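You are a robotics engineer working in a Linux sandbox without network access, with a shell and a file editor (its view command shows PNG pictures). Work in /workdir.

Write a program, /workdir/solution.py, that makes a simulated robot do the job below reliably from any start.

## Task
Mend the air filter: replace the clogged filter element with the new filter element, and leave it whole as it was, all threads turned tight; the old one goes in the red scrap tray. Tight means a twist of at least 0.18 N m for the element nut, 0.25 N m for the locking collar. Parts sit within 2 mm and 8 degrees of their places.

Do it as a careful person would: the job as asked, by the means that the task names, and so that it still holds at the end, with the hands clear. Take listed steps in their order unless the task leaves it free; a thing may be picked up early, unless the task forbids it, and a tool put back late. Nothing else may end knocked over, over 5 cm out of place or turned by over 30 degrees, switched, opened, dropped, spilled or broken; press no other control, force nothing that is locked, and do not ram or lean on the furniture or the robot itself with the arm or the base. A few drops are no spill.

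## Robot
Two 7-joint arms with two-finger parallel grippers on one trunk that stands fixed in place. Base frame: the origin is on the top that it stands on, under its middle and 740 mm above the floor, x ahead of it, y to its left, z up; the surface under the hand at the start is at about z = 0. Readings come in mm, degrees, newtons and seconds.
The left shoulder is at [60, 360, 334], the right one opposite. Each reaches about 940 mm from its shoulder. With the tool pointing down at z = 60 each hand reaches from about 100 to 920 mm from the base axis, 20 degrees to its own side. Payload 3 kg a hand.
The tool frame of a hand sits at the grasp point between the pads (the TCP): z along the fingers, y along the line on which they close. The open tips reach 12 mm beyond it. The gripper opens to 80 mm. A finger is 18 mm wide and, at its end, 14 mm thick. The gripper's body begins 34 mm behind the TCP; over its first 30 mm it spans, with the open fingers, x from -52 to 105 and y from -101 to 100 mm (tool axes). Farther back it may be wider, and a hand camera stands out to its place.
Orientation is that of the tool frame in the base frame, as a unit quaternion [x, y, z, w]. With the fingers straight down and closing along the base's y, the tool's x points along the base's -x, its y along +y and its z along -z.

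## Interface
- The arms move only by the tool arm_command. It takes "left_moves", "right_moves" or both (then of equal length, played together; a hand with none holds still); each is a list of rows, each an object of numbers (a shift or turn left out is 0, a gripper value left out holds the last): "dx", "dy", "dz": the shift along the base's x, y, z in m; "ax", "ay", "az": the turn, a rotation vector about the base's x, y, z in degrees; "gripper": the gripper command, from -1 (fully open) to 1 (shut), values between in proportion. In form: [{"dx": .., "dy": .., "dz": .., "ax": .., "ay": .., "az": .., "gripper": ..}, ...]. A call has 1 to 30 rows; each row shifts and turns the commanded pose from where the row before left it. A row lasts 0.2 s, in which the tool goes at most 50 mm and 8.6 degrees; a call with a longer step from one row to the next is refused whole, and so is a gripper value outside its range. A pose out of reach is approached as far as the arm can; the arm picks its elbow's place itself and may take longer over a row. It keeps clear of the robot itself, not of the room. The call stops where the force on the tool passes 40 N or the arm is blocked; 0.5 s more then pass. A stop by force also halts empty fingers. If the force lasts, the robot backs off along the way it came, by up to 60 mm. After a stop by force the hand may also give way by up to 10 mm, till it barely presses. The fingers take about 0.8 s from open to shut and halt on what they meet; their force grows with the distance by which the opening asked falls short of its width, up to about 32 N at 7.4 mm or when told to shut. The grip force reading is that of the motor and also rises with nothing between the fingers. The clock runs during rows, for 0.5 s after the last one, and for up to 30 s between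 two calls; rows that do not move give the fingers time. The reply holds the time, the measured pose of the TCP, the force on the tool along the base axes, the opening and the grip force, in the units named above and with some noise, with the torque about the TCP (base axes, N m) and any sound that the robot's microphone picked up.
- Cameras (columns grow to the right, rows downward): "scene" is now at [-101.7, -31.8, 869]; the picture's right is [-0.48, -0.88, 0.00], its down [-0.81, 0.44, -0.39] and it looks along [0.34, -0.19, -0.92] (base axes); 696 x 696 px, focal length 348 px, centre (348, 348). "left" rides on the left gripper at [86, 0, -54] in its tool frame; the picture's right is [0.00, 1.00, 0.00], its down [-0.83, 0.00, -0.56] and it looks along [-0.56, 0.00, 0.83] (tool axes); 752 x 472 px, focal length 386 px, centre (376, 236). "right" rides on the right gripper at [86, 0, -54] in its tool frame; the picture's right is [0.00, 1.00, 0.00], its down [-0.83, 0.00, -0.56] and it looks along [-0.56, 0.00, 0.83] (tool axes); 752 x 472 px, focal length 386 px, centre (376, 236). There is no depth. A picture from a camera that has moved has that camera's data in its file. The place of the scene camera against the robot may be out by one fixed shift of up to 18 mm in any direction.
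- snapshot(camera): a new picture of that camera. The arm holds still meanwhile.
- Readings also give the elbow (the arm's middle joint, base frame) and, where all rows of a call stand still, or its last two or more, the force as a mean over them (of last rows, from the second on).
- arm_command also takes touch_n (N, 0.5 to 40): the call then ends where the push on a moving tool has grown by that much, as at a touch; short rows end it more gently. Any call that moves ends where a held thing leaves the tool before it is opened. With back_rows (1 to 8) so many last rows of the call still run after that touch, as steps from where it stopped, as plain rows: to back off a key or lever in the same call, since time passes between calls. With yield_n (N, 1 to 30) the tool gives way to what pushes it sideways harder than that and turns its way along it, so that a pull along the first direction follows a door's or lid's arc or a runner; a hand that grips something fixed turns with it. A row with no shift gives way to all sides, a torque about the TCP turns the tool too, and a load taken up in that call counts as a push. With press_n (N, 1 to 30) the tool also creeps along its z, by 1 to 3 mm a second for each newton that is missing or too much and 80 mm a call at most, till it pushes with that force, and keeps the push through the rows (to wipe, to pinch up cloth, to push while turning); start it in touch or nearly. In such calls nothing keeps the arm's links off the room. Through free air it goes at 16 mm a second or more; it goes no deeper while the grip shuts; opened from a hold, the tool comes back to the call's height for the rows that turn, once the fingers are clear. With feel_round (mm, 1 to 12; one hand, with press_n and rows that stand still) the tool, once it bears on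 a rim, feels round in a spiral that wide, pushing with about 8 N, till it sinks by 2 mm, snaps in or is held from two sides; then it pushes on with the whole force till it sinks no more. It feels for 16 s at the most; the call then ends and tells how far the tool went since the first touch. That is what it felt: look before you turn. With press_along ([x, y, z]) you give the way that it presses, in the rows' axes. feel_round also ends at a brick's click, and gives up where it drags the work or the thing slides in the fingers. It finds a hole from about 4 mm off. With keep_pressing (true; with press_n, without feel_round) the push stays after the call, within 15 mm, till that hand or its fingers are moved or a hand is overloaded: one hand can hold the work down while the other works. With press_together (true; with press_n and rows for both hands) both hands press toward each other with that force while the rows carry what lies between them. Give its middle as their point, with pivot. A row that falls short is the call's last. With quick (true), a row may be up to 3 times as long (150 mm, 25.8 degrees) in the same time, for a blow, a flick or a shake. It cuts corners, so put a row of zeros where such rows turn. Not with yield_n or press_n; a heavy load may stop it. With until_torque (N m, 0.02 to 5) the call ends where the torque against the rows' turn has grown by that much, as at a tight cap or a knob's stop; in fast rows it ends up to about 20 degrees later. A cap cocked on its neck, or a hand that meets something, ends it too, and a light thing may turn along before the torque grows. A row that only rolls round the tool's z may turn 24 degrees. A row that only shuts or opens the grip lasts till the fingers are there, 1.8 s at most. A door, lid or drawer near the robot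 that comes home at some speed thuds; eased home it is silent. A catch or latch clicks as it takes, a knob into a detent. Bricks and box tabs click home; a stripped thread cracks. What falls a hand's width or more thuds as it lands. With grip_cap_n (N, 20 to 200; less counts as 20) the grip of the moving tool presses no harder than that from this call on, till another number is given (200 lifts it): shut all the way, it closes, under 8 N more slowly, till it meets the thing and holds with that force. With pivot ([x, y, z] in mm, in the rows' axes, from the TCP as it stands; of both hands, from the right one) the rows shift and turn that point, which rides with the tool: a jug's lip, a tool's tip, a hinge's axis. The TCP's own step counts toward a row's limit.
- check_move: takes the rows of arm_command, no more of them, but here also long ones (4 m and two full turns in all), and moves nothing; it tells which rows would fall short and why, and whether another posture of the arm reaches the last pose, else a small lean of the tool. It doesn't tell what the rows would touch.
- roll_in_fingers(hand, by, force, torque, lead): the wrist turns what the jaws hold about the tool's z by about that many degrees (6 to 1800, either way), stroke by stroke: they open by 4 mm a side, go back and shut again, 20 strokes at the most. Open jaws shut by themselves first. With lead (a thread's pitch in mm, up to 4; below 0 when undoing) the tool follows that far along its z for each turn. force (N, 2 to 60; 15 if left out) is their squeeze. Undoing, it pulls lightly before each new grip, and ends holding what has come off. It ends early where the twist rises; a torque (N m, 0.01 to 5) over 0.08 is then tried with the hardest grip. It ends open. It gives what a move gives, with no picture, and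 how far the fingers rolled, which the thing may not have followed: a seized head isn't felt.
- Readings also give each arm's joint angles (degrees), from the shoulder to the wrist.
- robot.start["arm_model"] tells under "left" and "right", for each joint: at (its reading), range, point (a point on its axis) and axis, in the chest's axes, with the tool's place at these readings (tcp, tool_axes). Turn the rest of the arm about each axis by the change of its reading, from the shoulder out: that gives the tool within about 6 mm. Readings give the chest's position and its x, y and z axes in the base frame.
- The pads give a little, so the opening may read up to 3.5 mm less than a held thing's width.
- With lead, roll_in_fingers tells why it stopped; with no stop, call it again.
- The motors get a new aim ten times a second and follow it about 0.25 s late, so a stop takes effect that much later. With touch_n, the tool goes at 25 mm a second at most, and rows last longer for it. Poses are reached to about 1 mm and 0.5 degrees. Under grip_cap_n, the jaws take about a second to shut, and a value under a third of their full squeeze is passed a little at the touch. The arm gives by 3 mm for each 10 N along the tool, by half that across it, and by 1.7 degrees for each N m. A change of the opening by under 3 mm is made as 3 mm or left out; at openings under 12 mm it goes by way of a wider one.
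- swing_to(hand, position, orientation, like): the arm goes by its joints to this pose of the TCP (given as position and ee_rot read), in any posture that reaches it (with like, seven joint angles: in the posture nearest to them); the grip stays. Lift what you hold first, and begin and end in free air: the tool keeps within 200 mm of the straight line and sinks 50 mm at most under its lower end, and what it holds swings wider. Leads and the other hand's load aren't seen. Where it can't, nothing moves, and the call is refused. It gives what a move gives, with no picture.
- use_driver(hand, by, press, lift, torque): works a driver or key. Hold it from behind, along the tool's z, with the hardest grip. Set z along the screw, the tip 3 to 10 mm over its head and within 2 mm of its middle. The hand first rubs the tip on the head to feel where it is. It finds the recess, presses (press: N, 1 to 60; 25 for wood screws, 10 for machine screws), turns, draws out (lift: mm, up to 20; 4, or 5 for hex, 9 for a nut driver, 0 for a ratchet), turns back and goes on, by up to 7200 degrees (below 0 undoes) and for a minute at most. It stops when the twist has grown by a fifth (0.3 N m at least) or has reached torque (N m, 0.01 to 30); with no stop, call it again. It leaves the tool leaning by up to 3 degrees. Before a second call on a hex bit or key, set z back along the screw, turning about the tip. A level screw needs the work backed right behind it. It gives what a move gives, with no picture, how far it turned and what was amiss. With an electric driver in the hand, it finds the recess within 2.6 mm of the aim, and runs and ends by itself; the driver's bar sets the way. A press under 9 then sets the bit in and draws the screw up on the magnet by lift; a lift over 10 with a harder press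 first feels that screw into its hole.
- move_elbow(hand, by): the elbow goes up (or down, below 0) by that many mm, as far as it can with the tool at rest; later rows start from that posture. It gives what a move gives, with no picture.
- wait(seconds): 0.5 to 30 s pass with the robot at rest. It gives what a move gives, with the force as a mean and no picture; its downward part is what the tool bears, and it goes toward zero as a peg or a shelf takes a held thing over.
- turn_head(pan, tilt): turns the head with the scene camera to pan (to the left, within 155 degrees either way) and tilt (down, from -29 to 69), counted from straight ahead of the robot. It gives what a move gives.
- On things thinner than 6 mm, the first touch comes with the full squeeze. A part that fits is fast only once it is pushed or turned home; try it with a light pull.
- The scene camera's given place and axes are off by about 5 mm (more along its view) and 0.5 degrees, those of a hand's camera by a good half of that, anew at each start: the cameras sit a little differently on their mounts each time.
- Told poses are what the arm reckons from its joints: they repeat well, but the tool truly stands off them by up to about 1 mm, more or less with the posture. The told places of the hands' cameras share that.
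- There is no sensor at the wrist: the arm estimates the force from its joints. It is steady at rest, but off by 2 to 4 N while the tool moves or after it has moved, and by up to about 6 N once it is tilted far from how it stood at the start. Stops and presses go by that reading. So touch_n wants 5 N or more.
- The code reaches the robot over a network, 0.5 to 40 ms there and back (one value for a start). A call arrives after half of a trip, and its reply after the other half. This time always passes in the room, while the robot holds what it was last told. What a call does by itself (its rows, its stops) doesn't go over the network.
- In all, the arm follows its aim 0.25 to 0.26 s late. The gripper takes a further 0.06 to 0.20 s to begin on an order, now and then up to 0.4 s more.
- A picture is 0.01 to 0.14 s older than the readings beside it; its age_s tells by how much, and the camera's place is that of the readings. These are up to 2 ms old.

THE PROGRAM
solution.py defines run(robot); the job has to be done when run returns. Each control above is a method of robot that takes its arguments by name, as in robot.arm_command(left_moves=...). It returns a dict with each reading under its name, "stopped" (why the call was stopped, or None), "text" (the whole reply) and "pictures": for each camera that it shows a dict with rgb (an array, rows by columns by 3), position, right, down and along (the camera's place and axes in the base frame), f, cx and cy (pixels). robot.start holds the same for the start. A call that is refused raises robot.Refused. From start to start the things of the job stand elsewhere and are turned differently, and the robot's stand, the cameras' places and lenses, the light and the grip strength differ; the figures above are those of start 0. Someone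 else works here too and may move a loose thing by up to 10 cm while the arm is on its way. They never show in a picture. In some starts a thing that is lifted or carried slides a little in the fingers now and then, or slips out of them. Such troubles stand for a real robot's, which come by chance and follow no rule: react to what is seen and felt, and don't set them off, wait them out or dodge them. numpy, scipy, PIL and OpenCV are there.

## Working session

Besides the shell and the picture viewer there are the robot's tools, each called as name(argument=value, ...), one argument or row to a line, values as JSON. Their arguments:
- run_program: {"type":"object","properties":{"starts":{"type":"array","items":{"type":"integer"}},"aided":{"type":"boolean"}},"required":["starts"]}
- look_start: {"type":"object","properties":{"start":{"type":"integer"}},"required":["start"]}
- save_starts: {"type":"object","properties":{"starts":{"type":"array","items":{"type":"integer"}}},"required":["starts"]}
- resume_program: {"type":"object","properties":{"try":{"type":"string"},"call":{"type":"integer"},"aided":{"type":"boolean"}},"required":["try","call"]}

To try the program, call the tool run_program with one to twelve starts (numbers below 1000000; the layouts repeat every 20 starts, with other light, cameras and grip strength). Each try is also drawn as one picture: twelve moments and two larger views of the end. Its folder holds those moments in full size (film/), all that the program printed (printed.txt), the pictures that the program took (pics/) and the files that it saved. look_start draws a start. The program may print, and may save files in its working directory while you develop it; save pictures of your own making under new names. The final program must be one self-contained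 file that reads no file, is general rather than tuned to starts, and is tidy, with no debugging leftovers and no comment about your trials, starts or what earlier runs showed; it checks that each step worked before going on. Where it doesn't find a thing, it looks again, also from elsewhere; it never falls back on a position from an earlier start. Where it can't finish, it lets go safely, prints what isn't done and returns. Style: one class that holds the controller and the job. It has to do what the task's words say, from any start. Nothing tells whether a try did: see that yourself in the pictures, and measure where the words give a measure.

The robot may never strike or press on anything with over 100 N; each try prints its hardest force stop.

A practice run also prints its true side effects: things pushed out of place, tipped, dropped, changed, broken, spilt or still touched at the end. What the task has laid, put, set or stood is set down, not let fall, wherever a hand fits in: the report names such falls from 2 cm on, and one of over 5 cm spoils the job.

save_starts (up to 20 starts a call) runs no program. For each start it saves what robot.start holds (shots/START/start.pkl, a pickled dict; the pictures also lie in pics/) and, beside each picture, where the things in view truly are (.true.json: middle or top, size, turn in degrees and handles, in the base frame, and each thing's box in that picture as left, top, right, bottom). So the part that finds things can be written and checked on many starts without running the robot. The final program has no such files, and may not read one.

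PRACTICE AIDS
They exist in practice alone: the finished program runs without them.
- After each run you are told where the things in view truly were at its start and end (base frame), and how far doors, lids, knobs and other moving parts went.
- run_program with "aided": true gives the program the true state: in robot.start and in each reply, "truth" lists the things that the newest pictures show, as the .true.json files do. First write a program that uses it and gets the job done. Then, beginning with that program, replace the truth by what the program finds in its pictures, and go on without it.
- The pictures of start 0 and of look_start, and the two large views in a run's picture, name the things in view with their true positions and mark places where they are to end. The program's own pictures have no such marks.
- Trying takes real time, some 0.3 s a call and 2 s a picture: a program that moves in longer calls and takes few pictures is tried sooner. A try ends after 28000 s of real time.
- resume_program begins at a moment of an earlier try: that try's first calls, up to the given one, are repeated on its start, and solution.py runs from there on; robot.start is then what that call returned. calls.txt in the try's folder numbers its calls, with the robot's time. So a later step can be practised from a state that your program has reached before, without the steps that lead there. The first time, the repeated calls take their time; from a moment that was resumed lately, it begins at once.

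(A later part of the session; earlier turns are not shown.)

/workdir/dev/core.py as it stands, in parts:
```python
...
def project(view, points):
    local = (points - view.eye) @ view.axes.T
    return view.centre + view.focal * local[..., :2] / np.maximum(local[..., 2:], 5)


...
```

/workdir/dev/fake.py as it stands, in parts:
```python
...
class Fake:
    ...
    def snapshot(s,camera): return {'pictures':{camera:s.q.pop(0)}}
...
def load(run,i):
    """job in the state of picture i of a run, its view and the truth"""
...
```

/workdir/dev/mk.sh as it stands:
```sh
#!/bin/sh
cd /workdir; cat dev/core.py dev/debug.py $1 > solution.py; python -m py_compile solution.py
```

```bash
cd /workdir; cat dev/debug.py dev/ed.py dev/fake.py; cat runs/033_start44/printed.txt | tail -30
```

```text
# ======================================================================== development only
import pickle, time, traceback, functools
np.set_printoptions(precision=1, suppress=True, linewidth=220)
TRUE = {'bowl': 'clear filter bowl', 'nut': 'element nut', 'baffle': 'baffle disc', 'seal': 'element seal',
        'old element': 'clogged filter element', 'new element': 'new filter element'}
SHORT = {v: k for k, v in TRUE.items()}; SHORT.update({'locking collar': 'collar', 'slotted guard': 'guard', 'red scrap tray': 'tray', 'filter leaflet': 'leaflet', 'swirl ring': 'swirl'})
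LOG = open('log.txt', 'w', buffering=1)
class Spy:
    def __init__(s, robot):
        s._r = robot; s.start = robot.start; s.Refused = robot.Refused; s.n = 0; s.t = 0; s.pics = 0; s.T = {}; s.job = None; s.off = None; s.now = {}
        s.note(robot.start)
    def log(s, *a): print('%4d %6.1f' % (s.n, s.t), *a, file=LOG)
    def note(s, rep):
        j = s.job
        s.now = {SHORT[t['name']]: t for t in rep.get('truth', []) if t['name'] in SHORT}
        for n, t in s.now.items():
            o = s.T.get(n); s.T[n] = t
            mine = j and (j.held or getattr(j, 'busy', None) or ('nut' if 'nut' in j.fitted and 'bowl' not in j.fitted else None))
            if o and j and not (n == mine or (mine == 'bowl' and n in ('collar', 'guard')) or n == 'collar' and j.aim[j.hand][5] > 60):
                d = np.array(t['centre']) - o['centre']
                if (np.abs(d).max() > 3 or abs(t['tilt'] - o['tilt']) > 5) and n not in ('collar', 'guard'): s.log('   !! MOVED', n, o['centre'], '->', t['centre'], 'tilt', t['tilt'], 'yaw', o['yaw'], t['yaw'])
        if j and j.held and j.held in s.now and 'left_position' in rep:
            t = s.now[j.held]; R = Rotation.from_quat(rep[j.hand + '_ee_rot'])
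            off = np.r_[R.inv().apply(np.array(t['centre']) - rep[j.hand + '_position']), t['tilt']]
            if s.off is None or np.abs(off - s.off)[:3].max() > 1.7 or abs(off - s.off)[3] > 2.5:
                s.log('   held' if s.off is None else '   !! SLID', j.held, off, 'tcp', np.array(rep[j.hand + '_position']), 'w', rep[j.hand + '_grip_width']); s.off = off
        if j and not j.held: s.off = None
    def __getattr__(s, name):
        f = getattr(s._r, name)
        def g(**k):
            s.n += 1
            rep = f(**k); s.t = rep.get('time', s.t)
            if name == 'check_move': return rep
            s.note(rep); j = s.job; h = j.hand
            if name == 'snapshot':
                p = dict(rep['pictures'][k['camera']]); cv2.imwrite('p%03d.png' % s.pics, p.pop('rgb')[..., ::-1])
                state = {k: v for k, v in vars(j).items() if k not in ('robot', 'readings', 'free', 'fixtures', 'leaflet')}
                state['readings'] = {k: v for k, v in j.readings.items() if k not in ('pictures', 'truth', 'arm_model')}
                pickle.dump((p, s.now, state), open('p%03d.pkl' % s.pics, 'wb')); s.pics += 1
                return rep
            extra = [x for x in rep['text'].split('\n') if not x.startswith(('stops so', 'time', 'left_', 'right_', 'left joints', 'right joints', 'chest', 'head', 'stopped', 'hardest press')) and not (name == 'move_elbow' and 'out of reach' in x)]
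            if rep['stopped'] or extra or name not in ('arm_command', 'move_elbow'):
                s.log('     ', name if name != 'arm_command' else '', {a: b for a, b in k.items() if 'moves' not in a and a != 'hand'}, 'p', np.array(rep[h + '_position']), 'F', rep[h + '_ft_force'], 'Tz', rep[h + '_torque'][2], 'w', rep[h + '_grip_width'],
                      (rep['stopped'] or '').replace('the force on the tool ', '')[:140].split('; the comm')[0], *[e[:160] for e in extra], *([s.now.get('nut', {}).get(k) for k in ('centre', 'yaw')] if 'roll' in name else []))
            return rep
        return g
def traced(name):
    f = getattr(FilterMender, name)
    @functools.wraps(f)
    def g(self, *a, **k):
        s = self.robot
        if name == 'take': self.busy = a[0]
        if name in ('bring', 'search', 'turn_collar', 'empty_hand', 'take', 'survey', 'turn_over'): s.log('>>', name, *[x for x in a if isinstance(x, (str, np.ndarray))], self.hand)
        try: r = f(self, *a, **k)
        except RuntimeError as e:
            if not getattr(e, 'told', 0): s.log('   !! FAIL in', name, ':', e); e.told = 1
            raise
        finally:
            if name == 'bring': self.busy = None
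        if name == 'look':
            out = []
            for n in r[1]:
                t = s.now.get(n); est = self.tray.mean(0) if n == 'tray' else self.places[n]
                out.append('%s %s' % (n, (est[:2] - t['centre'][:2]) if t else est[:2]))
            s.log('   look p%03d' % (s.pics - 1), self.aim[self.hand], '; '.join(out))
        elif name == 'calibrate': s.log('   calibrate', self.hand, self.axes[self.hand], np.round(self.mount[self.hand], 2).tolist(), 'true', s.T.get('collar', {}).get('centre'))
        elif name == 'map_bench':
            pickle.dump((self.free, self.fixtures, self.leaflet), open('bench.pkl', 'wb'))
            L = self.leaflet; t = s.T.get('leaflet')
            s.log('   leaflet', None if L is None else (L[0], L[L[:, 2] == 0][-1]), t and (t['centre'], t['yaw']), 'fixtures', len(self.fixtures), 'wall', self.wall)
        elif name in ('collar_arc', 'plan'): s.log('  ', name, self.hand, r)
        elif name in ('inspect',):
            t = s.T.get(a[0], {}); s.log('   inspect', a[0], a[1], 'p%03d' % (s.pics - 1), r and (r[0], np.round(r[1], 2).tolist()), 'true', t.get('centre'), t.get('tilt'))
        elif name == 'pick_up': s.log('   pick_up', r, 'level', self.level)
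        elif name == 'stroke':
            t = s.now.get(a[0], {})
            if not r[1] or a[0] == 'nut' or s.n % 7 == 0: s.log('   stroke', a[0], np.round(r[0]), r[1], 'undone %.0f' % self.undone[a[0]], 'F', self.readings[self.hand + '_ft_force'], 'yaw', t.get('yaw'), 'z', t.get('centre', [0] * 3)[2], 'elbow', np.round(self.readings[self.hand + '_elbow']))
        elif name in ('bring', 'turn_collar'):
            s.log('   done', {n: (t['centre'], t['yaw'], t['tilt']) for n, t in s.T.items() if n == (a[0] if name == 'bring' else 'collar')})
        return r
    setattr(FilterMender, name, g)
for _n in TRACE if 'TRACE' in globals() else ('bring', 'search', 'turn_collar', 'empty_hand', 'take', 'survey', 'look', 'calibrate', 'map_bench', 'collar_arc', 'plan', 'stroke', 'fit', 'set_down', 'approach', 'inspect', 'pick_up', 'turn_over', 'recover'):
    if hasattr(FilterMender, _n): traced(_n)
def restore(j, run, i):
    p, T, state = pickle.load(open('/workdir/runs/%s/p%03d.pkl' % (run, i), 'rb')); state.pop('readings', None)
    vars(j).update(state); j.free, j.fixtures, j.leaflet = pickle.load(open('/workdir/runs/%s/bench.pkl' % run, 'rb'))
    for h in SIDE: j.aim[h] = j.measured(h)
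def run(robot):
    s = Spy(robot); t0 = time.process_time()
    job = s.job = FilterMender(s)
    try: (experiment if 'experiment' in globals() else FilterMender.mend)(job)
    except Exception: s.log(traceback.format_exc()); print(traceback.format_exc()[-300:])
    s.log('END cpu %.0f' % (time.process_time() - t0), {n: (t['centre'], t['yaw'], t['tilt']) for n, t in s.T.items()})
import re
class Ed:
    def __init__(s,f='/workdir/dev/core.py'): s.f=f; s.s=open(f).read()
    def rep(s,a,b):
        assert s.s.count(a)==1,(s.s.count(a),a); s.s=s.s.replace(a,b)
    def method(s,name,text):
        """replace a whole method (text may hold several, or be empty)"""
        m=re.search(r'^(    @\w+\n)?    def %s\(.*?(?=^    def |^    @|^    # -----|^\n\ndef |\Z)'%name,s.s,re.S|re.M); assert m,name
        tail='' if s.s[m.end():].startswith('\n\ndef') else '\n'
        s.s=s.s[:m.start()]+(text.strip('\n')+'\n'+tail if text else '')+s.s[m.end():]
    def save(s): open(s.f,'w').write(s.s)
import sys,pickle,numpy as np,cv2,glob
sys.path.insert(0,'/workdir/dev')
import core
from core import *
np.set_printoptions(precision=1, suppress=True, linewidth=220)
class Fake:
    Refused=ValueError
    def __init__(s): s.start=pickle.load(open('/workdir/shots/0/start.pkl','rb')); s.q=[]
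    def snapshot(s,camera): return {'pictures':{camera:s.q.pop(0)}}
def job():
    j=FilterMender(Fake()); j.go=lambda *a,**k:None; j.reachable=lambda *a:True; j.grip=lambda *a,**k:80; j.use=lambda h:None
    return j
def load(run,i):
    """job in the state of picture i of a run, its view and the truth"""
    p,T,state=pickle.load(open(f'{run}/p{i:03d}.pkl','rb')); p['rgb']=cv2.imread(f'{run}/p{i:03d}.png')[...,::-1]
    j=job(); vars(j).update(state)
    try: j.free,j.fixtures,j.leaflet=pickle.load(open(f'{run}/bench.pkl','rb'))
    except OSError: pass
    j.robot.q=[p]*9
    return j,T,p
flipped ('nut', [196.0, -24.0, 8.0], 180) 512
   recovered ('nut', [190.0, -24.0, 8.0], 0) 616
flipped ('baffle', [372.0, -9.0, 4.0], 180) 678
   recovered ('baffle', [372.0, -9.0, 4.0], 180) 701
dropped ('new element', [248.0, -108.0, 11.0], 90) 722
   recovered ('new element', [210.0, -87.0, 21.0], 154) 831
dropped ('nut', [190.0, -24.0, 8.0], 0) 854
   recovered ('nut', [190.0, -24.0, 8.0], 0) 917
```

```bash
cd /workdir; sed -n '/ 70[0-9]\.[0-9] /,$p' runs/033_start44/log.txt | grep -v 'move_elbow' | cut -c1-220 | head -90
```

```text
 172  701.2    inspect baffle [374.1 -10.5   3.8] p024 (array([372. ,  -9.3,   4.9]), [0.0, 0.0, 1.0]) true [372.0, -9.0, 4.0] 180
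 174  701.2    plan left [ 228.4 -129.1   30.  -176.     0.     0. ]
 178  704.8    look p025 [ 279.1 -125.5  165.  -176.     0.     0. ] tray [-5.2  0.2]; nut [ 0.4 -0. ]; seal [-0.3  0.2]; old element [-0.8 -0.1]; new element [-1.6 -0. ]
 180  706.5    look p026 [ 228.4 -129.1   64.  -176.     0.     0. ] nut [ 0.7 -0.3]; new element [-0.5  0.2]
 182  708.1 >> take new element [ 227.5 -129.8   30.  -176.     0.     0. ] left
 185  711.9    held new element [-0.1  0.3 12.   1. ] tcp [ 228.1 -129.7   50. ] w 23.8
 186  716.9    !! SLID new element [ 1.  -0.1 12.  45. ] tcp [ 230.6 -129.9   60.8] w 23.8
 187  718.0    !! SLID new element [-27.7  26.   42.4  90. ] tcp [ 230.6 -129.8   60.6] w 59.8
 188  720.5       wait {'seconds': 2} p [ 230.6 -129.8   60.6] F [-0.6, -2.2, 0.9] Tz -0.02 w 59.8 
 190  721.6    look p027 [ 230. -130.  165.  -60.    0.   45.] tray [ 0.6 -1.1]; nut [ 0.5 -0.7]; baffle [-0.8 -1.7]; seal [ 0.3 -1.6]; new element [ 4.  -3.2]
 190  721.6 >> search new element left
 194  725.5    look p028 [ 202.  -111.2  310.     0.     0.     0. ] tray [ 1.8 -1.5]; bowl [3.6 0.6]; nut [ 2.3 -0.9]; baffle [ 4.8 -1. ]; seal [ 2.1 -1.9]
 206  738.5    inspect new element [ 251.1 -112.6   18. ] p032 (array([ 247.7, -107.9,   12. ]), [0.91, -0.42, 0.0]) true [248.0, -108.0, 11.0] 90
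 212  745.1 >> take new element [ 258.6 -113.    13.7 -190.     0.     0. ] left
 215  749.4    held new element [-15.    0.5   2.5  90. ] tcp [ 258.8 -113.1   33.6] w 22.7
 215  749.4    pick_up True level 45.0
 218  752.1    !! SLID new element [-15.1   0.8   1.9  45. ] tcp [342.  -23.7 175.1] w 22.7
 219  752.1    look p033 [ 341.9  -23.3  175.  -170.3    0.    45. ] bowl [0.2 0.6]; baffle [-0.2 -0.2]
 221  757.2        {'touch_n': 6} p [244.5 -40.2  31.8] F [0.2, -2.3, 2.7] Tz 0.11 w 22.7 stopped in row 13 (left hand): changed by as much as was asked
 222  758.1    !! SLID new element [-15.8  -0.4  13.5  90. ] tcp [244.5 -40.2  31.7] w 42.7
 224  759.3    look p034 [ 244.5  -40.2   65.8 -170.2   -0.1   45.5] tray [ 1.4 -2.1]; baffle [-0.5 -0.6]; old element [ 0.7 -0.5]; new element [-3. -1.]
 224  759.3 >> search new element left
 228  766.1    look p035 [190. -41. 310.   0.   0.   0.] tray [ 1.3 -1.7]; nut [ 2.2 -1.1]; baffle [ 1.7 -1.8]; seal [ 2.  -1.2]; new element [3.  0.8]
 240  779.5    inspect new element [246.1 -39.2  18. ] p039 (array([242.8, -40. ,  11.8]), [-0.98, -0.17, 0.0]) true [243.0, -40.0, 11.0] 90
 246  791.1 >> take new element [231.  -42.1  15.9  10.    0.  -20. ] left
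 249  794.9    held new element [-9.3 -0.6  8.  90. ] tcp [230.6 -41.3  36.4] w 23.0
 249  794.9    pick_up True level 45.0
 253  801.6    !! SLID new element [ -9.7   0.3   7.8 155. ] tcp [ 309.3 -107.   175.4] w 23.0
 254  801.6    look p040 [ 309.5 -107.4  175.  -191.3    0.    45. ] baffle [-0.   0.3]
 256  806.5        {'touch_n': 6} p [211.6 -87.5  33.6] F [-0.3, -0.6, 4.1] Tz 0.09 w 23.0 stopped in row 11 (left hand): changed by as much as was asked
 257  807.5        {'touch_n': 6} p [211.6 -87.5  33.6] F [1.0, -1.3, 4.9] Tz 0.13 w 23.0 stopped in row 3 (left hand): changed by as much as was asked
 258  808.6        {'touch_n': 6} p [211.5 -87.5  33.6] F [0.7, -1.8, 4.4] Tz 0.09 w 23.0 stopped in row 3 (left hand): changed by as much as was asked
 261  810.7    look p041 [ 211.5  -87.5   67.6 -191.2   -0.3   45.4] tray [ 323.2 -109.8]; baffle [371.1 -10.2]; old element [ 326.2 -108.1]; new element [198.  -85.4]
 261  810.7 >> search new element left
 265  818.0    look p042 [148.  -85.4 310.    0.    0.    0. ] tray [ 327.3 -111.5]; nut [192.3 -25. ]; baffle [373.5 -11. ]; seal [166.1  54.6]; new element [200.4 -86.1]
 277  830.9    inspect new element [200.3 -86.1  18. ] p046 (array([197.9, -85.2,  18.6]), [0.0, 0.0, 1.0]) true [210.0, -87.0, 21.0] 154
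 279  830.9    plan left [192.3 -25.   14.7 -86.    0.    0. ]
 283  837.5    look p047 [191.4  25.5 164.4 -85.5   0.3  -0. ] tray [ 325.5 -110.6]; nut [190.2 -24.3]; seal [164.1  55. ]; old element [ 326.3 -111.8]; new element [197.5 -86.9]
 285  839.4    look p048 [192.3 -25.   43.  -86.    0.    0. ] nut [190.4 -23.9]; new element [197.9 -87. ]
 288  841.8 >> take nut [190.4 -23.9  14.7 -86.    0.    0. ] left
 294  852.9       wait {'seconds': 2} p [199.3 -59.8  40.4] F [-0.8, -1.7, 1.7] Tz -0.01 w 59.8 
 296  854.0    look p049 [200. -60. 165. -60.   0.  40.] nut [189.2 -51.3]; baffle [371.  -10.3]; seal [164.   54.8]; new element [197.8 -85.9]
 296  854.0 >> search nut left
 300  857.5    look p050 [139.2 -51.3 310.    0.    0.    0. ] tray [ 326.9 -111.7]; nut [191.1 -51.9]; baffle [377.5 -10.3]; seal [166.   54.7]; new element [200.3 -86.1]
 312  872.1    inspect nut [191.1 -51.9  10. ] p054 (array([189.3, -50.9,  10.5]), [0.0, 0.0, 1.0]) true [190.0, -24.0, 8.0] 0
 318  882.3 >> take nut [189.3 -50.9  19.  -75.    0.    0. ] left
 321  886.5    pick_up True level 0.0
 325  888.9    look p055 [ 166.2    0.9  159.7 -104.2    0.     0. ] tray [ 325.8 -110.8]; seal [164.   54.9]; old element [ 325.9 -110.7]; new element [197.7 -86.6]
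 327  893.4        {'touch_n': 6} p [164.6  -7.9  19.4] F [0.0, -0.8, 6.3] Tz -0.01 w 25.0 stopped in row 11 (left hand): changed by as much as was asked
 328  894.4        {'touch_n': 6} p [164.6  -7.9  19.3] F [1.2, -2.3, 2.2] Tz 0.07 w 25.0 stopped in row 2 (left hand): changed by as much as was asked
 329  895.4        {'touch_n': 6} p [164.6  -7.9  19.3] F [-0.3, -2.2, 1.1] Tz 0.02 w 25.0 stopped in row 3 (left hand): changed by as much as was asked
 332  897.3    look p056 [ 164.6   -7.9   47.6 -104.1   -0.1    0.1] nut [164.2  -8. ]; seal [164.   55.3]
 332  897.3 >> search nut left
 336  902.6    look p057 [114.2  -8.  310.    0.    0.    0. ] tray [ 326.6 -112.8]; nut [166.1  -8.9]; baffle [377.9 -11.2]; seal [166.   54.5]; new element [200.3 -86.7]
 348  916.8    inspect nut [166.1  -8.9  10. ] p061 (array([164.5,  -7.9,  10. ]), [0.0, 0.0, 1.0]) true [190.0, -24.0, 8.0] 0
 348  916.8 END cpu 8 {'new element': ([210.0, -87.0, 21.0], 9.0, 154), 'baffle': ([372.0, -9.0, 4.0], 54.0, 180), 'bowl': ([419.0, 119.0, 55.0], -85.0, 0), 'guard': ([419.0, 120.0, 44.0], -85.0, 0), 'nut': ([190.0, -24.
```

```bash
cd /workdir; grep -n 'inspect\|look' runs/033_start44/log.txt | head -24 | cut -c1-160; cat > /tmp/crop.py <<'E'
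import sys; sys.path.insert(0,'/workdir/dev')
from fake import *
def crop(run,i,pt,size=26,out=240):
    j,T,p=load(run,i); v=j.snapshot(); c=project(v,np.array(pt,float)); s=v.focal/np.linalg.norm(np.array(pt)-v.eye)*size
    M=np.array([[out/(2*s),0,out/2-c[0]*out/(2*s)],[0,out/(2*s),out/2-c[1]*out/(2*s)]])
    return cv2.warpAffine(np.ascontiguousarray(p['rgb'][...,::-1]),M,(out,out),flags=cv2.INTER_CUBIC)
if __name__=='__main__':
    r='/workdir/runs/033_start44'
    rows=[[crop(r,i,(372,-9,4)) for i in (21,22,23,24)],[crop(r,i,(198,-85,18),32) for i in (43,44,45,46)]]
    cv2.imwrite('/tmp/a.png',np.vstack([np.hstack(x) for x in rows]))
E
python /tmp/crop.py
```

```text
2:   6  464.0    look p000 [145.4 -27.8 165.    4.5   0.    0. ] tray [-1.2 -1.5]; nut [ 0.9 -0.4]; baffle [ 0.5 -0.7]; seal [ 0.9 -0.6]; new element [ 1.5 -0.5
3:   8  466.3    look p001 [196.  -23.8  43.    4.5   0.    0. ] nut [ 0.7 -0.2]; seal [ 0.3 -0.7]; new element [ 1.4 -1.4]
16:  30  504.5    look p002 [190.5 -31.3 159.7  53.    0.    0. ] tray [ 1.4 -3.4]; baffle [ 2.9 -0.9]; seal [-2.6 -0.3]; old element [ 3.1 -3.5]; new element [
18:  35  511.5    look p003 [195.9 -24.3  42.9  53.    0.1  -0.1] nut [-3.6 -4.2]; seal [-2.9  3.7]
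20:  41  521.9    look p004 [142.4 -28.2 310.    0.    0.    0. ] tray [ 0.8 -2.2]; nut [ 0.  -1.6]; baffle [ 1.5 -1.4]; seal [ 1.9 -1.5]; new element [ 2.5 -1.
21:  53  533.4    inspect nut [196.  -25.6  10. ] p008 (array([196.2, -24.6,   6. ]), [0.0, 0.0, 1.0]) true [196.0, -24.0, 8.0] 180
39:  88  587.7    look p009 [168.3 -45.6 159.7  38.    0.   15. ] tray [ 2.1 -2. ]; seal [-2.   1.5]; old element [ 4.9 -1.9]; new element [ 0.5 -2.7]
42:  93  594.5    look p010 [195.8 -23.7  43.5  37.8  -0.3  15.2] nut [-0.8  0.7]; seal [-2.8  4.2]
44:  99  604.9    look p011 [139.2 -23.3 310.    0.    0.    0. ] tray [ 0.8 -2.4]; nut [ 2.1 -1.2]; baffle [ 1.5 -1.3]; seal [ 1.9 -1.5]; new element [ 2.6 -1.
45: 111  616.4    inspect nut [192.2 -25.2  10. ] p015 (array([190.5, -24.2,  10.7]), [0.0, 0.0, 1.0]) true [190.0, -24.0, 8.0] 0
47: 117  619.3    look p016 [ 396.3  -55.3  165.  -244.6    0.     0. ] tray [-0.5  0.6]; nut [2.1 0.3]; baffle [-0.5  2. ]; seal [-1.1  1.4]; old element [-1.3
48: 119  621.0    look p017 [ 374.5   -9.3   36.  -244.6    0.     0. ] baffle [-0.6  1.2]
62: 149  671.6    look p018 [374.7 -16.  158.2 108.4   0.    0. ] nut [-1.9 -3.3]; seal [-4.  -1.8]
64: 154  678.5    look p019 [371.9  -7.7  36.2 108.3  -0.1   0.1] baffle [-0.2 -0.5]
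66: 160  689.6    look p020 [321.8  -9.5 310.    0.    0.    0. ] tray [ 2. -2.]; bowl [ 2.6 -0.3]; baffle [ 2.  -1.5]; old element [ 1.6 -1.4]
67: 172  701.2    inspect baffle [374.1 -10.5   3.8] p024 (array([372. ,  -9.3,   4.9]), [0.0, 0.0, 1.0]) true [372.0, -9.0, 4.0] 180
69: 178  704.8    look p025 [ 279.1 -125.5  165.  -176.     0.     0. ] tray [-5.2  0.2]; nut [ 0.4 -0. ]; seal [-0.3  0.2]; old element [-0.8 -0.1]; new elemen
70: 180  706.5    look p026 [ 228.4 -129.1   64.  -176.     0.     0. ] nut [ 0.7 -0.3]; new element [-0.5  0.2]
76: 190  721.6    look p027 [ 230. -130.  165.  -60.    0.   45.] tray [ 0.6 -1.1]; nut [ 0.5 -0.7]; baffle [-0.8 -1.7]; seal [ 0.3 -1.6]; new element [ 4.  -3.
78: 194  725.5    look p028 [ 202.  -111.2  310.     0.     0.     0. ] tray [ 1.8 -1.5]; bowl [3.6 0.6]; nut [ 2.3 -0.9]; baffle [ 4.8 -1. ]; seal [ 2.1 -1.9]
79: 206  738.5    inspect new element [ 251.1 -112.6   18. ] p032 (array([ 247.7, -107.9,   12. ]), [0.91, -0.42, 0.0]) true [248.0, -108.0, 11.0] 90
84: 219  752.1    look p033 [ 341.9  -23.3  175.  -170.3    0.    45. ] bowl [0.2 0.6]; baffle [-0.2 -0.2]
87: 224  759.3    look p034 [ 244.5  -40.2   65.8 -170.2   -0.1   45.5] tray [ 1.4 -2.1]; baffle [-0.5 -0.6]; old element [ 0.7 -0.5]; new element [-3. -1.]
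89: 228  766.1    look p035 [190. -41. 310.   0.   0.   0.] tray [ 1.3 -1.7]; nut [ 2.2 -1.1]; baffle [ 1.7 -1.8]; seal [ 2.  -1.2]; new element [3.  0.8]
```

View /tmp/a.png

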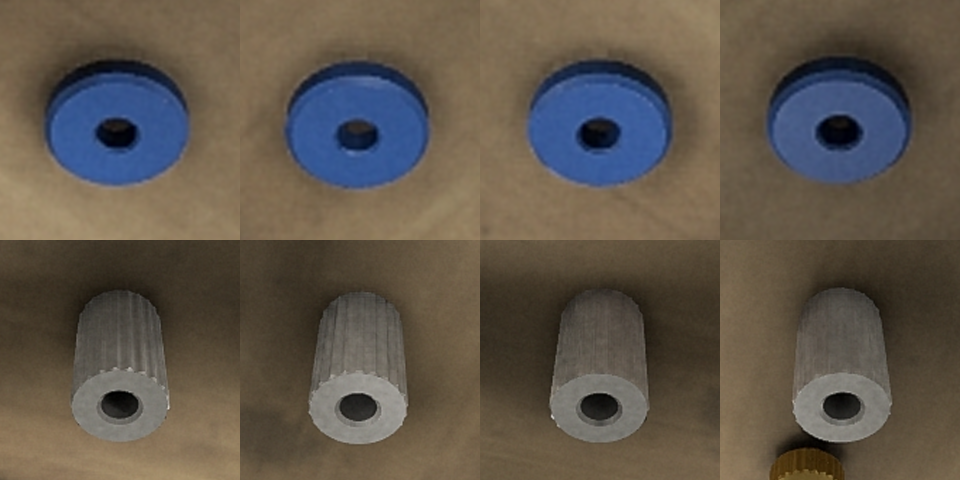

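```bash
cd /workdir; cat > /tmp/c2.py <<'E'
import sys; sys.path.insert(0,'/tmp')
from crop import *
r='/workdir/runs/033_start44'
rows=[[crop(r,17,(374.5,-9,4),22,400),crop(r,19,(372,-9,4),22,400),crop(r,16,(374.5,-9,4),22,400)],[crop(r,26,(228,-130,25),28,400),crop(r,41,(198,-85,25),28,400),crop(r,25,(228,-130,25),28,400)]]
cv2.imwrite('/tmp/a.png',np.vstack([np.hstack(x) for x in rows]))
E
python /tmp/c2.py
```

```text
(no output)
```

View /tmp/a.png

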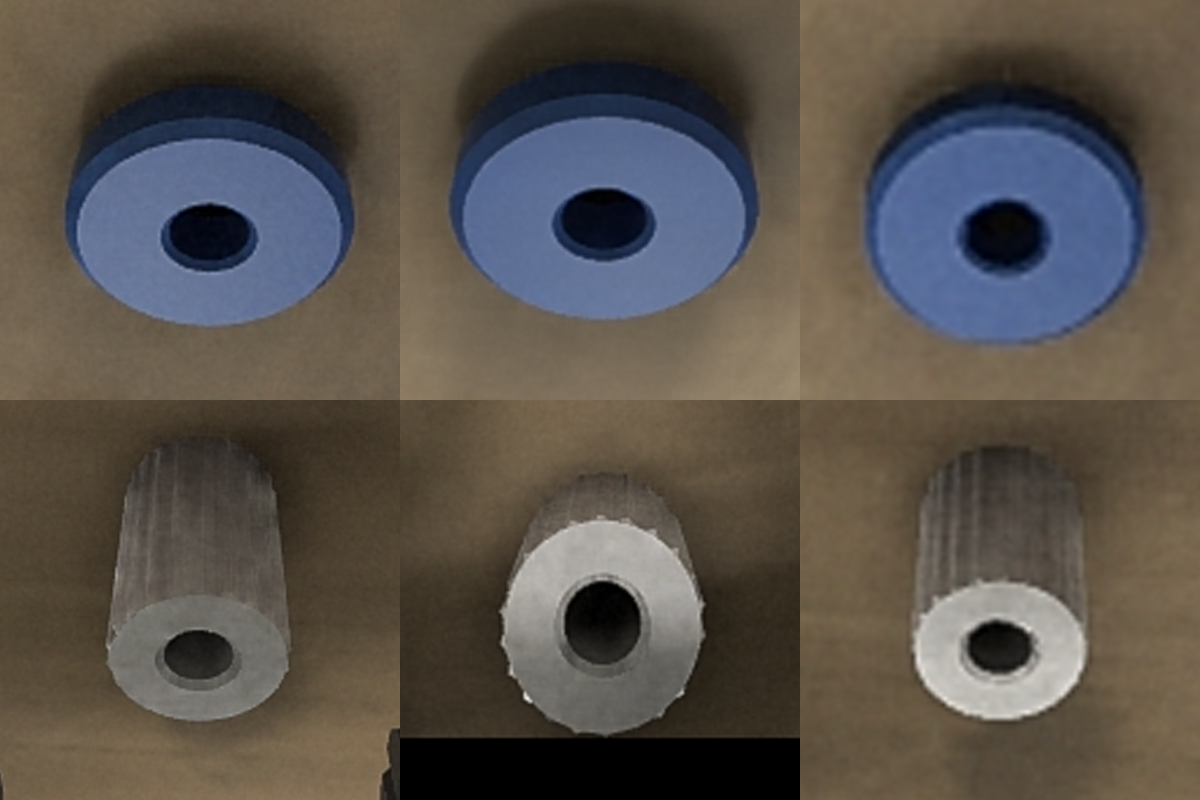

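```bash
cd /workdir; sh dev/mk.sh
```

```text
(no output)
```

run_program(
  starts=[42,23,32,45,47,48,49,50,51,53,54,56],
  aided=true,
)

```text
start 42: the program ran to its end; ended at 626 s after 786 calls; force stops 0; side effects: lf seal is still touched; picture: runs/034_start42/film.png
truly, at the start (base frame, mm): new filter element middle [9.0, -104.0, 18.0], turned 151.0 degrees; clear filter bowl middle [180.0, 60.0, 111.0], turned -90.0 degrees; slotted guard middle [180.0, 60.0, 100.0], turned -90.0 degrees; element nut middle [180.0, 60.0, 129.0], turned -90.0 degrees; locking collar middle [180.0, 60.0, 58.0], turned -90.0 degrees; scrap top [167.0, -113.0, 4.0], turned 69.0 degrees; filter leaflet middle [391.0, 114.0, 133.0], turned -85.0 degrees
truly, at the end (base frame, mm): new filter element middle [9.0, -104.0, 18.0], turned 151.0 degrees; element seal middle [229.0, -50.0, 149.0], turned 151.0 degrees; baffle disc middle [229.0, -264.0, 4.0], turned 178.0 degrees; clear filter bowl middle [324.0, -168.0, 55.0], turned -85.0 degrees; slotted guard middle [323.0, -168.0, 44.0], turned -85.0 degrees; element nut middle [180.0, -233.0, 8.0], turned 49.0 degrees; locking collar middle [323.0, -168.0, 9.0], turned -72.0 degrees; clogged filter element middle [180.0, 60.0, 88.0], turned -90.0 degrees; scrap top [167.0, -113.0, 4.0], turned 69.0 degrees; red scrap tray middle [167.0, -113.0, 11.0], turned 69.0 degrees; filter leaflet middle [392.0, 115.0, 133.0], turned -85.0 degrees
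Trying again: no place stayed free for the seal.
Trying again: no place stayed free for the seal.
Trying again: no place stayed free for the seal.
Trying again: no place stayed free for the seal.
Trying again: no place stayed free for the seal.
Trying again: no place stayed free for the seal.
Trying again: no place stayed free for the seal.
Trying again: no place stayed free for the seal.
Trying again: no place stayed free for the seal.
Trying again: no place stayed free for the seal.
Trying again: no place stayed free for the seal.
Trying again: no place stayed free for the seal.
Trying again: no place stayed free for the seal.
Trying again: no place stayed free for the seal.
Trying again: no place stayed free for the seal.
Trying again: no place stayed free for the seal.
Stopped: no place stayed free for the seal. Not done: take off the seal, put the old element in the tray, fit the new element, fit the seal, fit the baffle, fit and tighten the nut, fit the bowl and tighten the collar.
The hand is not clear: no place stayed free for the seal.

start 23: the program ran to its end; ended at 1234 s after 989 calls; force stops 0; side effects: none; picture: runs/034_start23/film.png
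truly, at the start (base frame, mm): new filter element middle [316.0, -78.0, 18.0], turned 120.0 degrees; clear filter bowl middle [280.0, 10.0, 111.0], turned -90.0 degrees; slotted guard middle [280.0, 10.0, 100.0], turned -90.0 degrees; element nut middle [280.0, 10.0, 129.0], turned -90.0 degrees; locking collar middle [280.0, 10.0, 58.0], turned -90.0 degrees; scrap top [173.0, -102.0, 4.0], turned -84.0 degrees; filter leaflet middle [478.0, 29.0, 133.0], turned -91.0 degrees; ribbed grip middle [398.0, 395.0, 54.0], turned -90.0 degrees
truly, at the end (base frame, mm): new filter element middle [280.0, 10.0, 88.0], turned -168.0 degrees; clear filter bowl middle [280.0, 10.0, 110.0], turned -90.0 degrees; slotted guard middle [280.0, 10.0, 100.0], turned -90.0 degrees; element nut middle [280.0, 10.0, 129.0], turned -23.0 degrees; locking collar middle [280.0, 10.0, 58.0], turned -96.0 degrees; clogged filter element middle [176.0, -102.0, 22.0], turned -93.0 degrees; scrap top [173.0, -102.0, 4.0], turned -84.0 degrees; filter leaflet middle [478.0, 29.0, 133.0], turned -91.0 degrees; red scrap tray middle [173.0, -102.0, 11.0], turned -84.0 degrees
Trying again: the left hand did not get through.
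Trying again: the left hand did not get through.
The filter is mended.

start 32: the program ran to its end; ended at 1265 s after 1010 calls; force stops 0; side effects: none; picture: runs/034_start32/film.png
truly, at the start (base frame, mm): new filter element middle [362.0, 67.0, 18.0], turned -146.0 degrees; clear filter bowl middle [280.0, 60.0, 111.0], turned -90.0 degrees; slotted guard middle [280.0, 60.0, 100.0], turned -90.0 degrees; element nut middle [280.0, 60.0, 129.0], turned -90.0 degrees; locking collar middle [280.0, 60.0, 58.0], turned -90.0 degrees; scrap top [213.0, -113.0, 4.0], turned -83.0 degrees; filter leaflet middle [542.0, -63.0, 133.0], turned -84.0 degrees; ribbed grip middle [398.0, 445.0, 54.0], turned -90.0 degrees
truly, at the end (base frame, mm): swirl ring middle [280.0, 61.0, 65.0], turned -90.0 degrees; new filter element middle [281.0, 61.0, 88.0], turned -110.0 degrees; clear filter bowl middle [280.0, 60.0, 110.0], turned -91.0 degrees; slotted guard middle [280.0, 60.0, 100.0], turned -91.0 degrees; element nut middle [280.0, 60.0, 129.0], turned 57.0 degrees; locking collar middle [280.0, 60.0, 58.0], turned -87.0 degrees; clogged filter element middle [212.0, -112.0, 22.0], turned -62.0 degrees; scrap top [213.0, -113.0, 4.0], turned -83.0 degrees; red scrap tray middle [213.0, -113.0, 11.0], turned -83.0 degrees; filter leaflet middle [542.0, -63.0, 133.0], turned -84.0 degrees
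Trying again: the left hand did not get through.
Trying again: the left hand did not get through.
The filter is mended.

start 45: the program ran to its end; ended at 1101 s after 813 calls; force stops 0; side effects: none; picture: runs/034_start45/film.png
truly, at the start (base frame, mm): new filter element middle [192.0, 12.0, 18.0], turned 13.0 degrees; clear filter bowl middle [280.0, 60.0, 111.0], turned -90.0 degrees; slotted guard middle [280.0, 60.0, 100.0], turned -90.0 degrees; element nut middle [280.0, 60.0, 129.0], turned -90.0 degrees; locking collar middle [280.0, 60.0, 58.0], turned -90.0 degrees; scrap top [256.0, -153.0, 4.0], turned 81.0 degrees; filter leaflet middle [525.0, -33.0, 133.0], turned -93.0 degrees
truly, at the end (base frame, mm): new filter element middle [280.0, 60.0, 88.0], turned 23.0 degrees; baffle disc middle [280.0, 60.0, 118.0], turned 2.0 degrees; clear filter bowl middle [280.0, 59.0, 110.0], turned -90.0 degrees; slotted guard middle [280.0, 60.0, 100.0], turned -90.0 degrees; element nut middle [280.0, 60.0, 129.0], turned 84.0 degrees; locking collar middle [280.0, 60.0, 58.0], turned -102.0 degrees; clogged filter element middle [255.0, -150.0, 22.0], turned -30.0 degrees; scrap top [256.0, -153.0, 4.0], turned 81.0 degrees; filter leaflet middle [525.0, -33.0, 133.0], turned -93.0 degrees; red scrap tray middle [256.0, -153.0, 11.0], turned 81.0 degrees
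The filter is mended.

start 47: the program ran to its end; ended at 1018 s after 772 calls; force stops 0; side effects: none; picture: runs/034_start47/film.png
truly, at the start (base frame, mm): new filter element middle [352.0, 51.0, 18.0], turned -12.0 degrees; clear filter bowl middle [280.0, 60.0, 111.0], turned -90.0 degrees; slotted guard middle [280.0, 60.0, 100.0], turned -90.0 degrees; element nut middle [280.0, 60.0, 129.0], turned -90.0 degrees; locking collar middle [280.0, 60.0, 58.0], turned -90.0 degrees; scrap top [169.0, -92.0, 4.0], turned 70.0 degrees; filter leaflet middle [554.0, -50.0, 133.0], turned -91.0 degrees; ribbed grip middle [398.0, 445.0, 54.0], turned -90.0 degrees
truly, at the end (base frame, mm): new filter element middle [280.0, 60.0, 88.0], turned 29.0 degrees; element seal middle [280.0, 60.0, 110.0], turned -122.0 degrees; clear filter bowl middle [280.0, 60.0, 111.0], turned -89.0 degrees; slotted guard middle [280.0, 60.0, 100.0], turned -90.0 degrees; element nut middle [280.0, 60.0, 129.0], turned 54.0 degrees; locking collar middle [280.0, 60.0, 58.0], turned -69.0 degrees; clogged filter element middle [170.0, -94.0, 22.0], turned -53.0 degrees; scrap top [169.0, -92.0, 4.0], turned 70.0 degrees; red scrap tray middle [169.0, -92.0, 11.0], turned 70.0 degrees; filter leaflet middle [559.0, -51.0, 133.0], turned -92.0 degrees
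The filter is mended.

start 48: the program ran to its end; ended at 1437 s after 1156 calls; force stops 0; side effects: none; picture: runs/034_start48/film.png
truly, at the start (base frame, mm): new filter element middle [329.0, -103.0, 18.0], turned -87.0 degrees; clear filter bowl middle [280.0, 60.0, 111.0], turned -90.0 degrees; slotted guard middle [280.0, 60.0, 100.0], turned -90.0 degrees; element nut middle [280.0, 60.0, 129.0], turned -90.0 degrees; locking collar middle [280.0, 60.0, 58.0], turned -90.0 degrees; scrap top [148.0, -83.0, 4.0], turned 74.0 degrees; filter leaflet middle [529.0, 166.0, 133.0], turned -72.0 degrees
truly, at the end (base frame, mm): swirl ring middle [280.0, 61.0, 65.0], turned -90.0 degrees; new filter element middle [280.0, 60.0, 88.0], turned -96.0 degrees; clear filter bowl middle [279.0, 60.0, 110.0], turned -95.0 degrees; slotted guard middle [280.0, 60.0, 100.0], turned -87.0 degrees; element nut middle [280.0, 60.0, 129.0], turned 2.0 degrees; locking collar middle [280.0, 60.0, 58.0], turned -104.0 degrees; clogged filter element middle [148.0, -85.0, 22.0], turned -85.0 degrees; scrap top [148.0, -83.0, 4.0], turned 75.0 degrees; filter leaflet middle [529.0, 166.0, 133.0], turned -72.0 degrees; red scrap tray middle [148.0, -83.0, 11.0], turned 75.0 degrees
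Trying again: the left hand did not get through.
Trying again: the left hand did not get through.
Trying again: the nut is not where it was.
The filter is mended.

start 49: the program ran to its end; ended at 939 s after 669 calls; force stops 0; side effects: none; picture: runs/034_start49/film.png
truly, at the start (base frame, mm): new filter element middle [403.0, -134.0, 18.0], turned -13.0 degrees; clear filter bowl middle [280.0, 10.0, 111.0], turned -90.0 degrees; slotted guard middle [280.0, 10.0, 100.0], turned -90.0 degrees; element nut middle [280.0, 10.0, 129.0], turned -90.0 degrees; locking collar middle [280.0, 10.0, 58.0], turned -90.0 degrees; scrap top [275.0, -220.0, 4.0], turned -90.0 degrees; filter leaflet middle [562.0, 86.0, 133.0], turned -95.0 degrees
truly, at the end (base frame, mm): swirl ring middle [280.0, 10.0, 65.0], turned -90.0 degrees; new filter element middle [280.0, 9.0, 88.0], turned 0.0 degrees; clear filter bowl middle [280.0, 10.0, 110.0], turned -90.0 degrees; slotted guard middle [279.0, 10.0, 100.0], turned -90.0 degrees; element nut middle [280.0, 10.0, 129.0], turned 47.0 degrees; locking collar middle [280.0, 10.0, 58.0], turned -121.0 degrees; clogged filter element middle [272.0, -212.0, 22.0], turned -27.0 degrees; scrap top [275.0, -220.0, 4.0], turned -90.0 degrees; filter leaflet middle [562.0, 86.0, 133.0], turned -95.0 degrees; red scrap tray middle [275.0, -220.0, 11.0], turned -90.0 degrees
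Trying again: the left hand did not get through.
The filter is mended.

start 50: the program ran to its end; ended at 1034 s after 761 calls; force stops 1, the hardest at 40 N; side effects: none; picture: runs/034_start50/film.png
truly, at the start (base frame, mm): new filter element middle [202.0, -73.0, 18.0], turned 86.0 degrees; clear filter bowl middle [280.0, -40.0, 111.0], turned -90.0 degrees; slotted guard middle [280.0, -40.0, 100.0], turned -90.0 degrees; element nut middle [280.0, -40.0, 129.0], turned -90.0 degrees; locking collar middle [280.0, -40.0, 58.0], turned -90.0 degrees; scrap top [275.0, -270.0, 4.0], turned -90.0 degrees; filter leaflet middle [520.0, -23.0, 133.0], turned -86.0 degrees
truly, at the end (base frame, mm): swirl ring middle [280.0, -40.0, 65.0], turned -90.0 degrees; new filter element middle [279.0, -40.0, 88.0], turned 26.0 degrees; clear filter bowl middle [280.0, -40.0, 110.0], turned -88.0 degrees; slotted guard middle [280.0, -40.0, 100.0], turned -89.0 degrees; element nut middle [280.0, -40.0, 129.0], turned 80.0 degrees; locking collar middle [280.0, -40.0, 58.0], turned -66.0 degrees; clogged filter element middle [278.0, -269.0, 22.0], turned -23.0 degrees; scrap top [275.0, -270.0, 4.0], turned -90.0 degrees; filter leaflet middle [520.0, -23.0, 133.0], turned -86.0 degrees; red scrap tray middle [275.0, -270.0, 11.0], turned -90.0 degrees
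The filter is mended.

start 51: the program ran to its end; ended at 1008 s after 777 calls; force stops 0; side effects: none; picture: runs/034_start51/film.png
truly, at the start (base frame, mm): new filter element middle [190.0, 21.0, 18.0], turned -126.0 degrees; clear filter bowl middle [280.0, 60.0, 111.0], turned -90.0 degrees; slotted guard middle [280.0, 60.0, 100.0], turned -90.0 degrees; element nut middle [280.0, 60.0, 129.0], turned -90.0 degrees; locking collar middle [280.0, 60.0, 58.0], turned -90.0 degrees; scrap top [340.0, -94.0, 4.0], turned 63.0 degrees; filter leaflet middle [555.0, 2.0, 133.0], turned -85.0 degrees; ribbed grip middle [398.0, 445.0, 54.0], turned -90.0 degrees; red scrap tray middle [340.0, -94.0, 11.0], turned 63.0 degrees
truly, at the end (base frame, mm): new filter element middle [280.0, 61.0, 88.0], turned -114.0 degrees; element seal middle [280.0, 60.0, 110.0], turned -154.0 degrees; clear filter bowl middle [280.0, 60.0, 110.0], turned -90.0 degrees; slotted guard middle [280.0, 60.0, 100.0], turned -91.0 degrees; element nut middle [280.0, 60.0, 129.0], turned 80.0 degrees; locking collar middle [280.0, 60.0, 58.0], turned -105.0 degrees; clogged filter element middle [341.0, -93.0, 22.0], turned -81.0 degrees; scrap top [340.0, -94.0, 4.0], turned 63.0 degrees; red scrap tray middle [340.0, -94.0, 11.0], turned 63.0 degrees; filter leaflet middle [555.0, 2.0, 133.0], turned -85.0 degrees
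The filter is mended.

start 53: the program ran to its end; ended at 1052 s after 801 calls; force stops 0; side effects: none; picture: runs/034_start53/film.png
truly, at the start (base frame, mm): new filter element middle [145.0, 53.0, 18.0], turned -136.0 degrees; clear filter bowl middle [280.0, 60.0, 111.0], turned -90.0 degrees; slotted guard middle [280.0, 60.0, 100.0], turned -90.0 degrees; element nut middle [280.0, 60.0, 129.0], turned -90.0 degrees; locking collar middle [280.0, 60.0, 58.0], turned -90.0 degrees; scrap top [341.0, -56.0, 4.0], turned 9.0 degrees; filter leaflet middle [591.0, 92.0, 133.0], turned -81.0 degrees; ribbed grip middle [398.0, 445.0, 54.0], turned -90.0 degrees
truly, at the end (base frame, mm): new filter element middle [279.0, 60.0, 88.0], turned -116.0 degrees; element seal middle [280.0, 60.0, 110.0], turned 102.0 degrees; clear filter bowl middle [280.0, 60.0, 110.0], turned -91.0 degrees; slotted guard middle [280.0, 60.0, 100.0], turned -91.0 degrees; element nut middle [280.0, 60.0, 129.0], turned 61.0 degrees; locking collar middle [280.0, 60.0, 58.0], turned -102.0 degrees; clogged filter element middle [340.0, -59.0, 22.0], turned -152.0 degrees; scrap top [341.0, -56.0, 4.0], turned 9.0 degrees; red scrap tray middle [341.0, -56.0, 11.0], turned 9.0 degrees; filter leaflet middle [591.0, 92.0, 133.0], turned -81.0 degrees
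Trying again: no hand can bring the seal to the filter.
The filter is mended.

start 54: the program ran to its end; ended at 1005 s after 757 calls; force stops 0; side effects: none; picture: runs/034_start54/film.png
truly, at the start (base frame, mm): new filter element middle [289.0, -60.0, 18.0], turned 163.0 degrees; clear filter bowl middle [280.0, 60.0, 111.0], turned -90.0 degrees; slotted guard middle [280.0, 60.0, 100.0], turned -90.0 degrees; element nut middle [280.0, 60.0, 129.0], turned -90.0 degrees; locking collar middle [280.0, 60.0, 58.0], turned -90.0 degrees; scrap top [275.0, -170.0, 4.0], turned -90.0 degrees; filter leaflet middle [536.0, -1.0, 133.0], turned -90.0 degrees; ribbed grip middle [398.0, 445.0, 54.0], turned -90.0 degrees; fleece disc middle [322.0, 445.0, 30.0], turned -90.0 degrees
truly, at the end (base frame, mm): new filter element middle [280.0, 60.0, 88.0], turned -174.0 degrees; element seal middle [280.0, 60.0, 110.0], turned -15.0 degrees; clear filter bowl middle [280.0, 60.0, 110.0], turned -89.0 degrees; slotted guard middle [280.0, 60.0, 100.0], turned -91.0 degrees; element nut middle [280.0, 60.0, 129.0], turned 89.0 degrees; locking collar middle [280.0, 60.0, 58.0], turned -103.0 degrees; clogged filter element middle [278.0, -168.0, 22.0], turned -104.0 degrees; scrap top [275.0, -170.0, 4.0], turned -90.0 degrees; filter leaflet middle [536.0, -1.0, 133.0], turned -90.0 degrees; red scrap tray middle [275.0, -170.0, 11.0], turned -90.0 degrees
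The filter is mended.

start 56: the program ran to its end; ended at 988 s after 747 calls; force stops 0; side effects: none; picture: runs/034_start56/film.png
truly, at the start (base frame, mm): new filter element middle [378.0, 18.0, 18.0], turned 26.0 degrees; clear filter bowl middle [280.0, 60.0, 111.0], turned -90.0 degrees; slotted guard middle [280.0, 60.0, 100.0], turned -90.0 degrees; element nut middle [280.0, 60.0, 129.0], turned -90.0 degrees; locking collar middle [280.0, 60.0, 58.0], turned -90.0 degrees; scrap top [295.0, -144.0, 4.0], turned 45.0 degrees; filter leaflet middle [574.0, 113.0, 133.0], turned -101.0 degrees; ribbed grip middle [398.0, 445.0, 54.0], turned -90.0 degrees; fleece disc middle [322.0, 445.0, 30.0], turned -90.0 degrees
truly, at the end (base frame, mm): new filter element middle [280.0, 60.0, 88.0], turned 76.0 degrees; clear filter bowl middle [280.0, 61.0, 110.0], turned -89.0 degrees; slotted guard middle [280.0, 60.0, 100.0], turned -93.0 degrees; element nut middle [280.0, 60.0, 129.0], turned 50.0 degrees; locking collar middle [280.0, 60.0, 58.0], turned -110.0 degrees; clogged filter element middle [298.0, -144.0, 22.0], turned -132.0 degrees; scrap top [295.0, -144.0, 4.0], turned 45.0 degrees; red scrap tray middle [295.0, -144.0, 11.0], turned 45.0 degrees; filter leaflet middle [574.0, 113.0, 133.0], turned -101.0 degrees
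The filter is mended.
```

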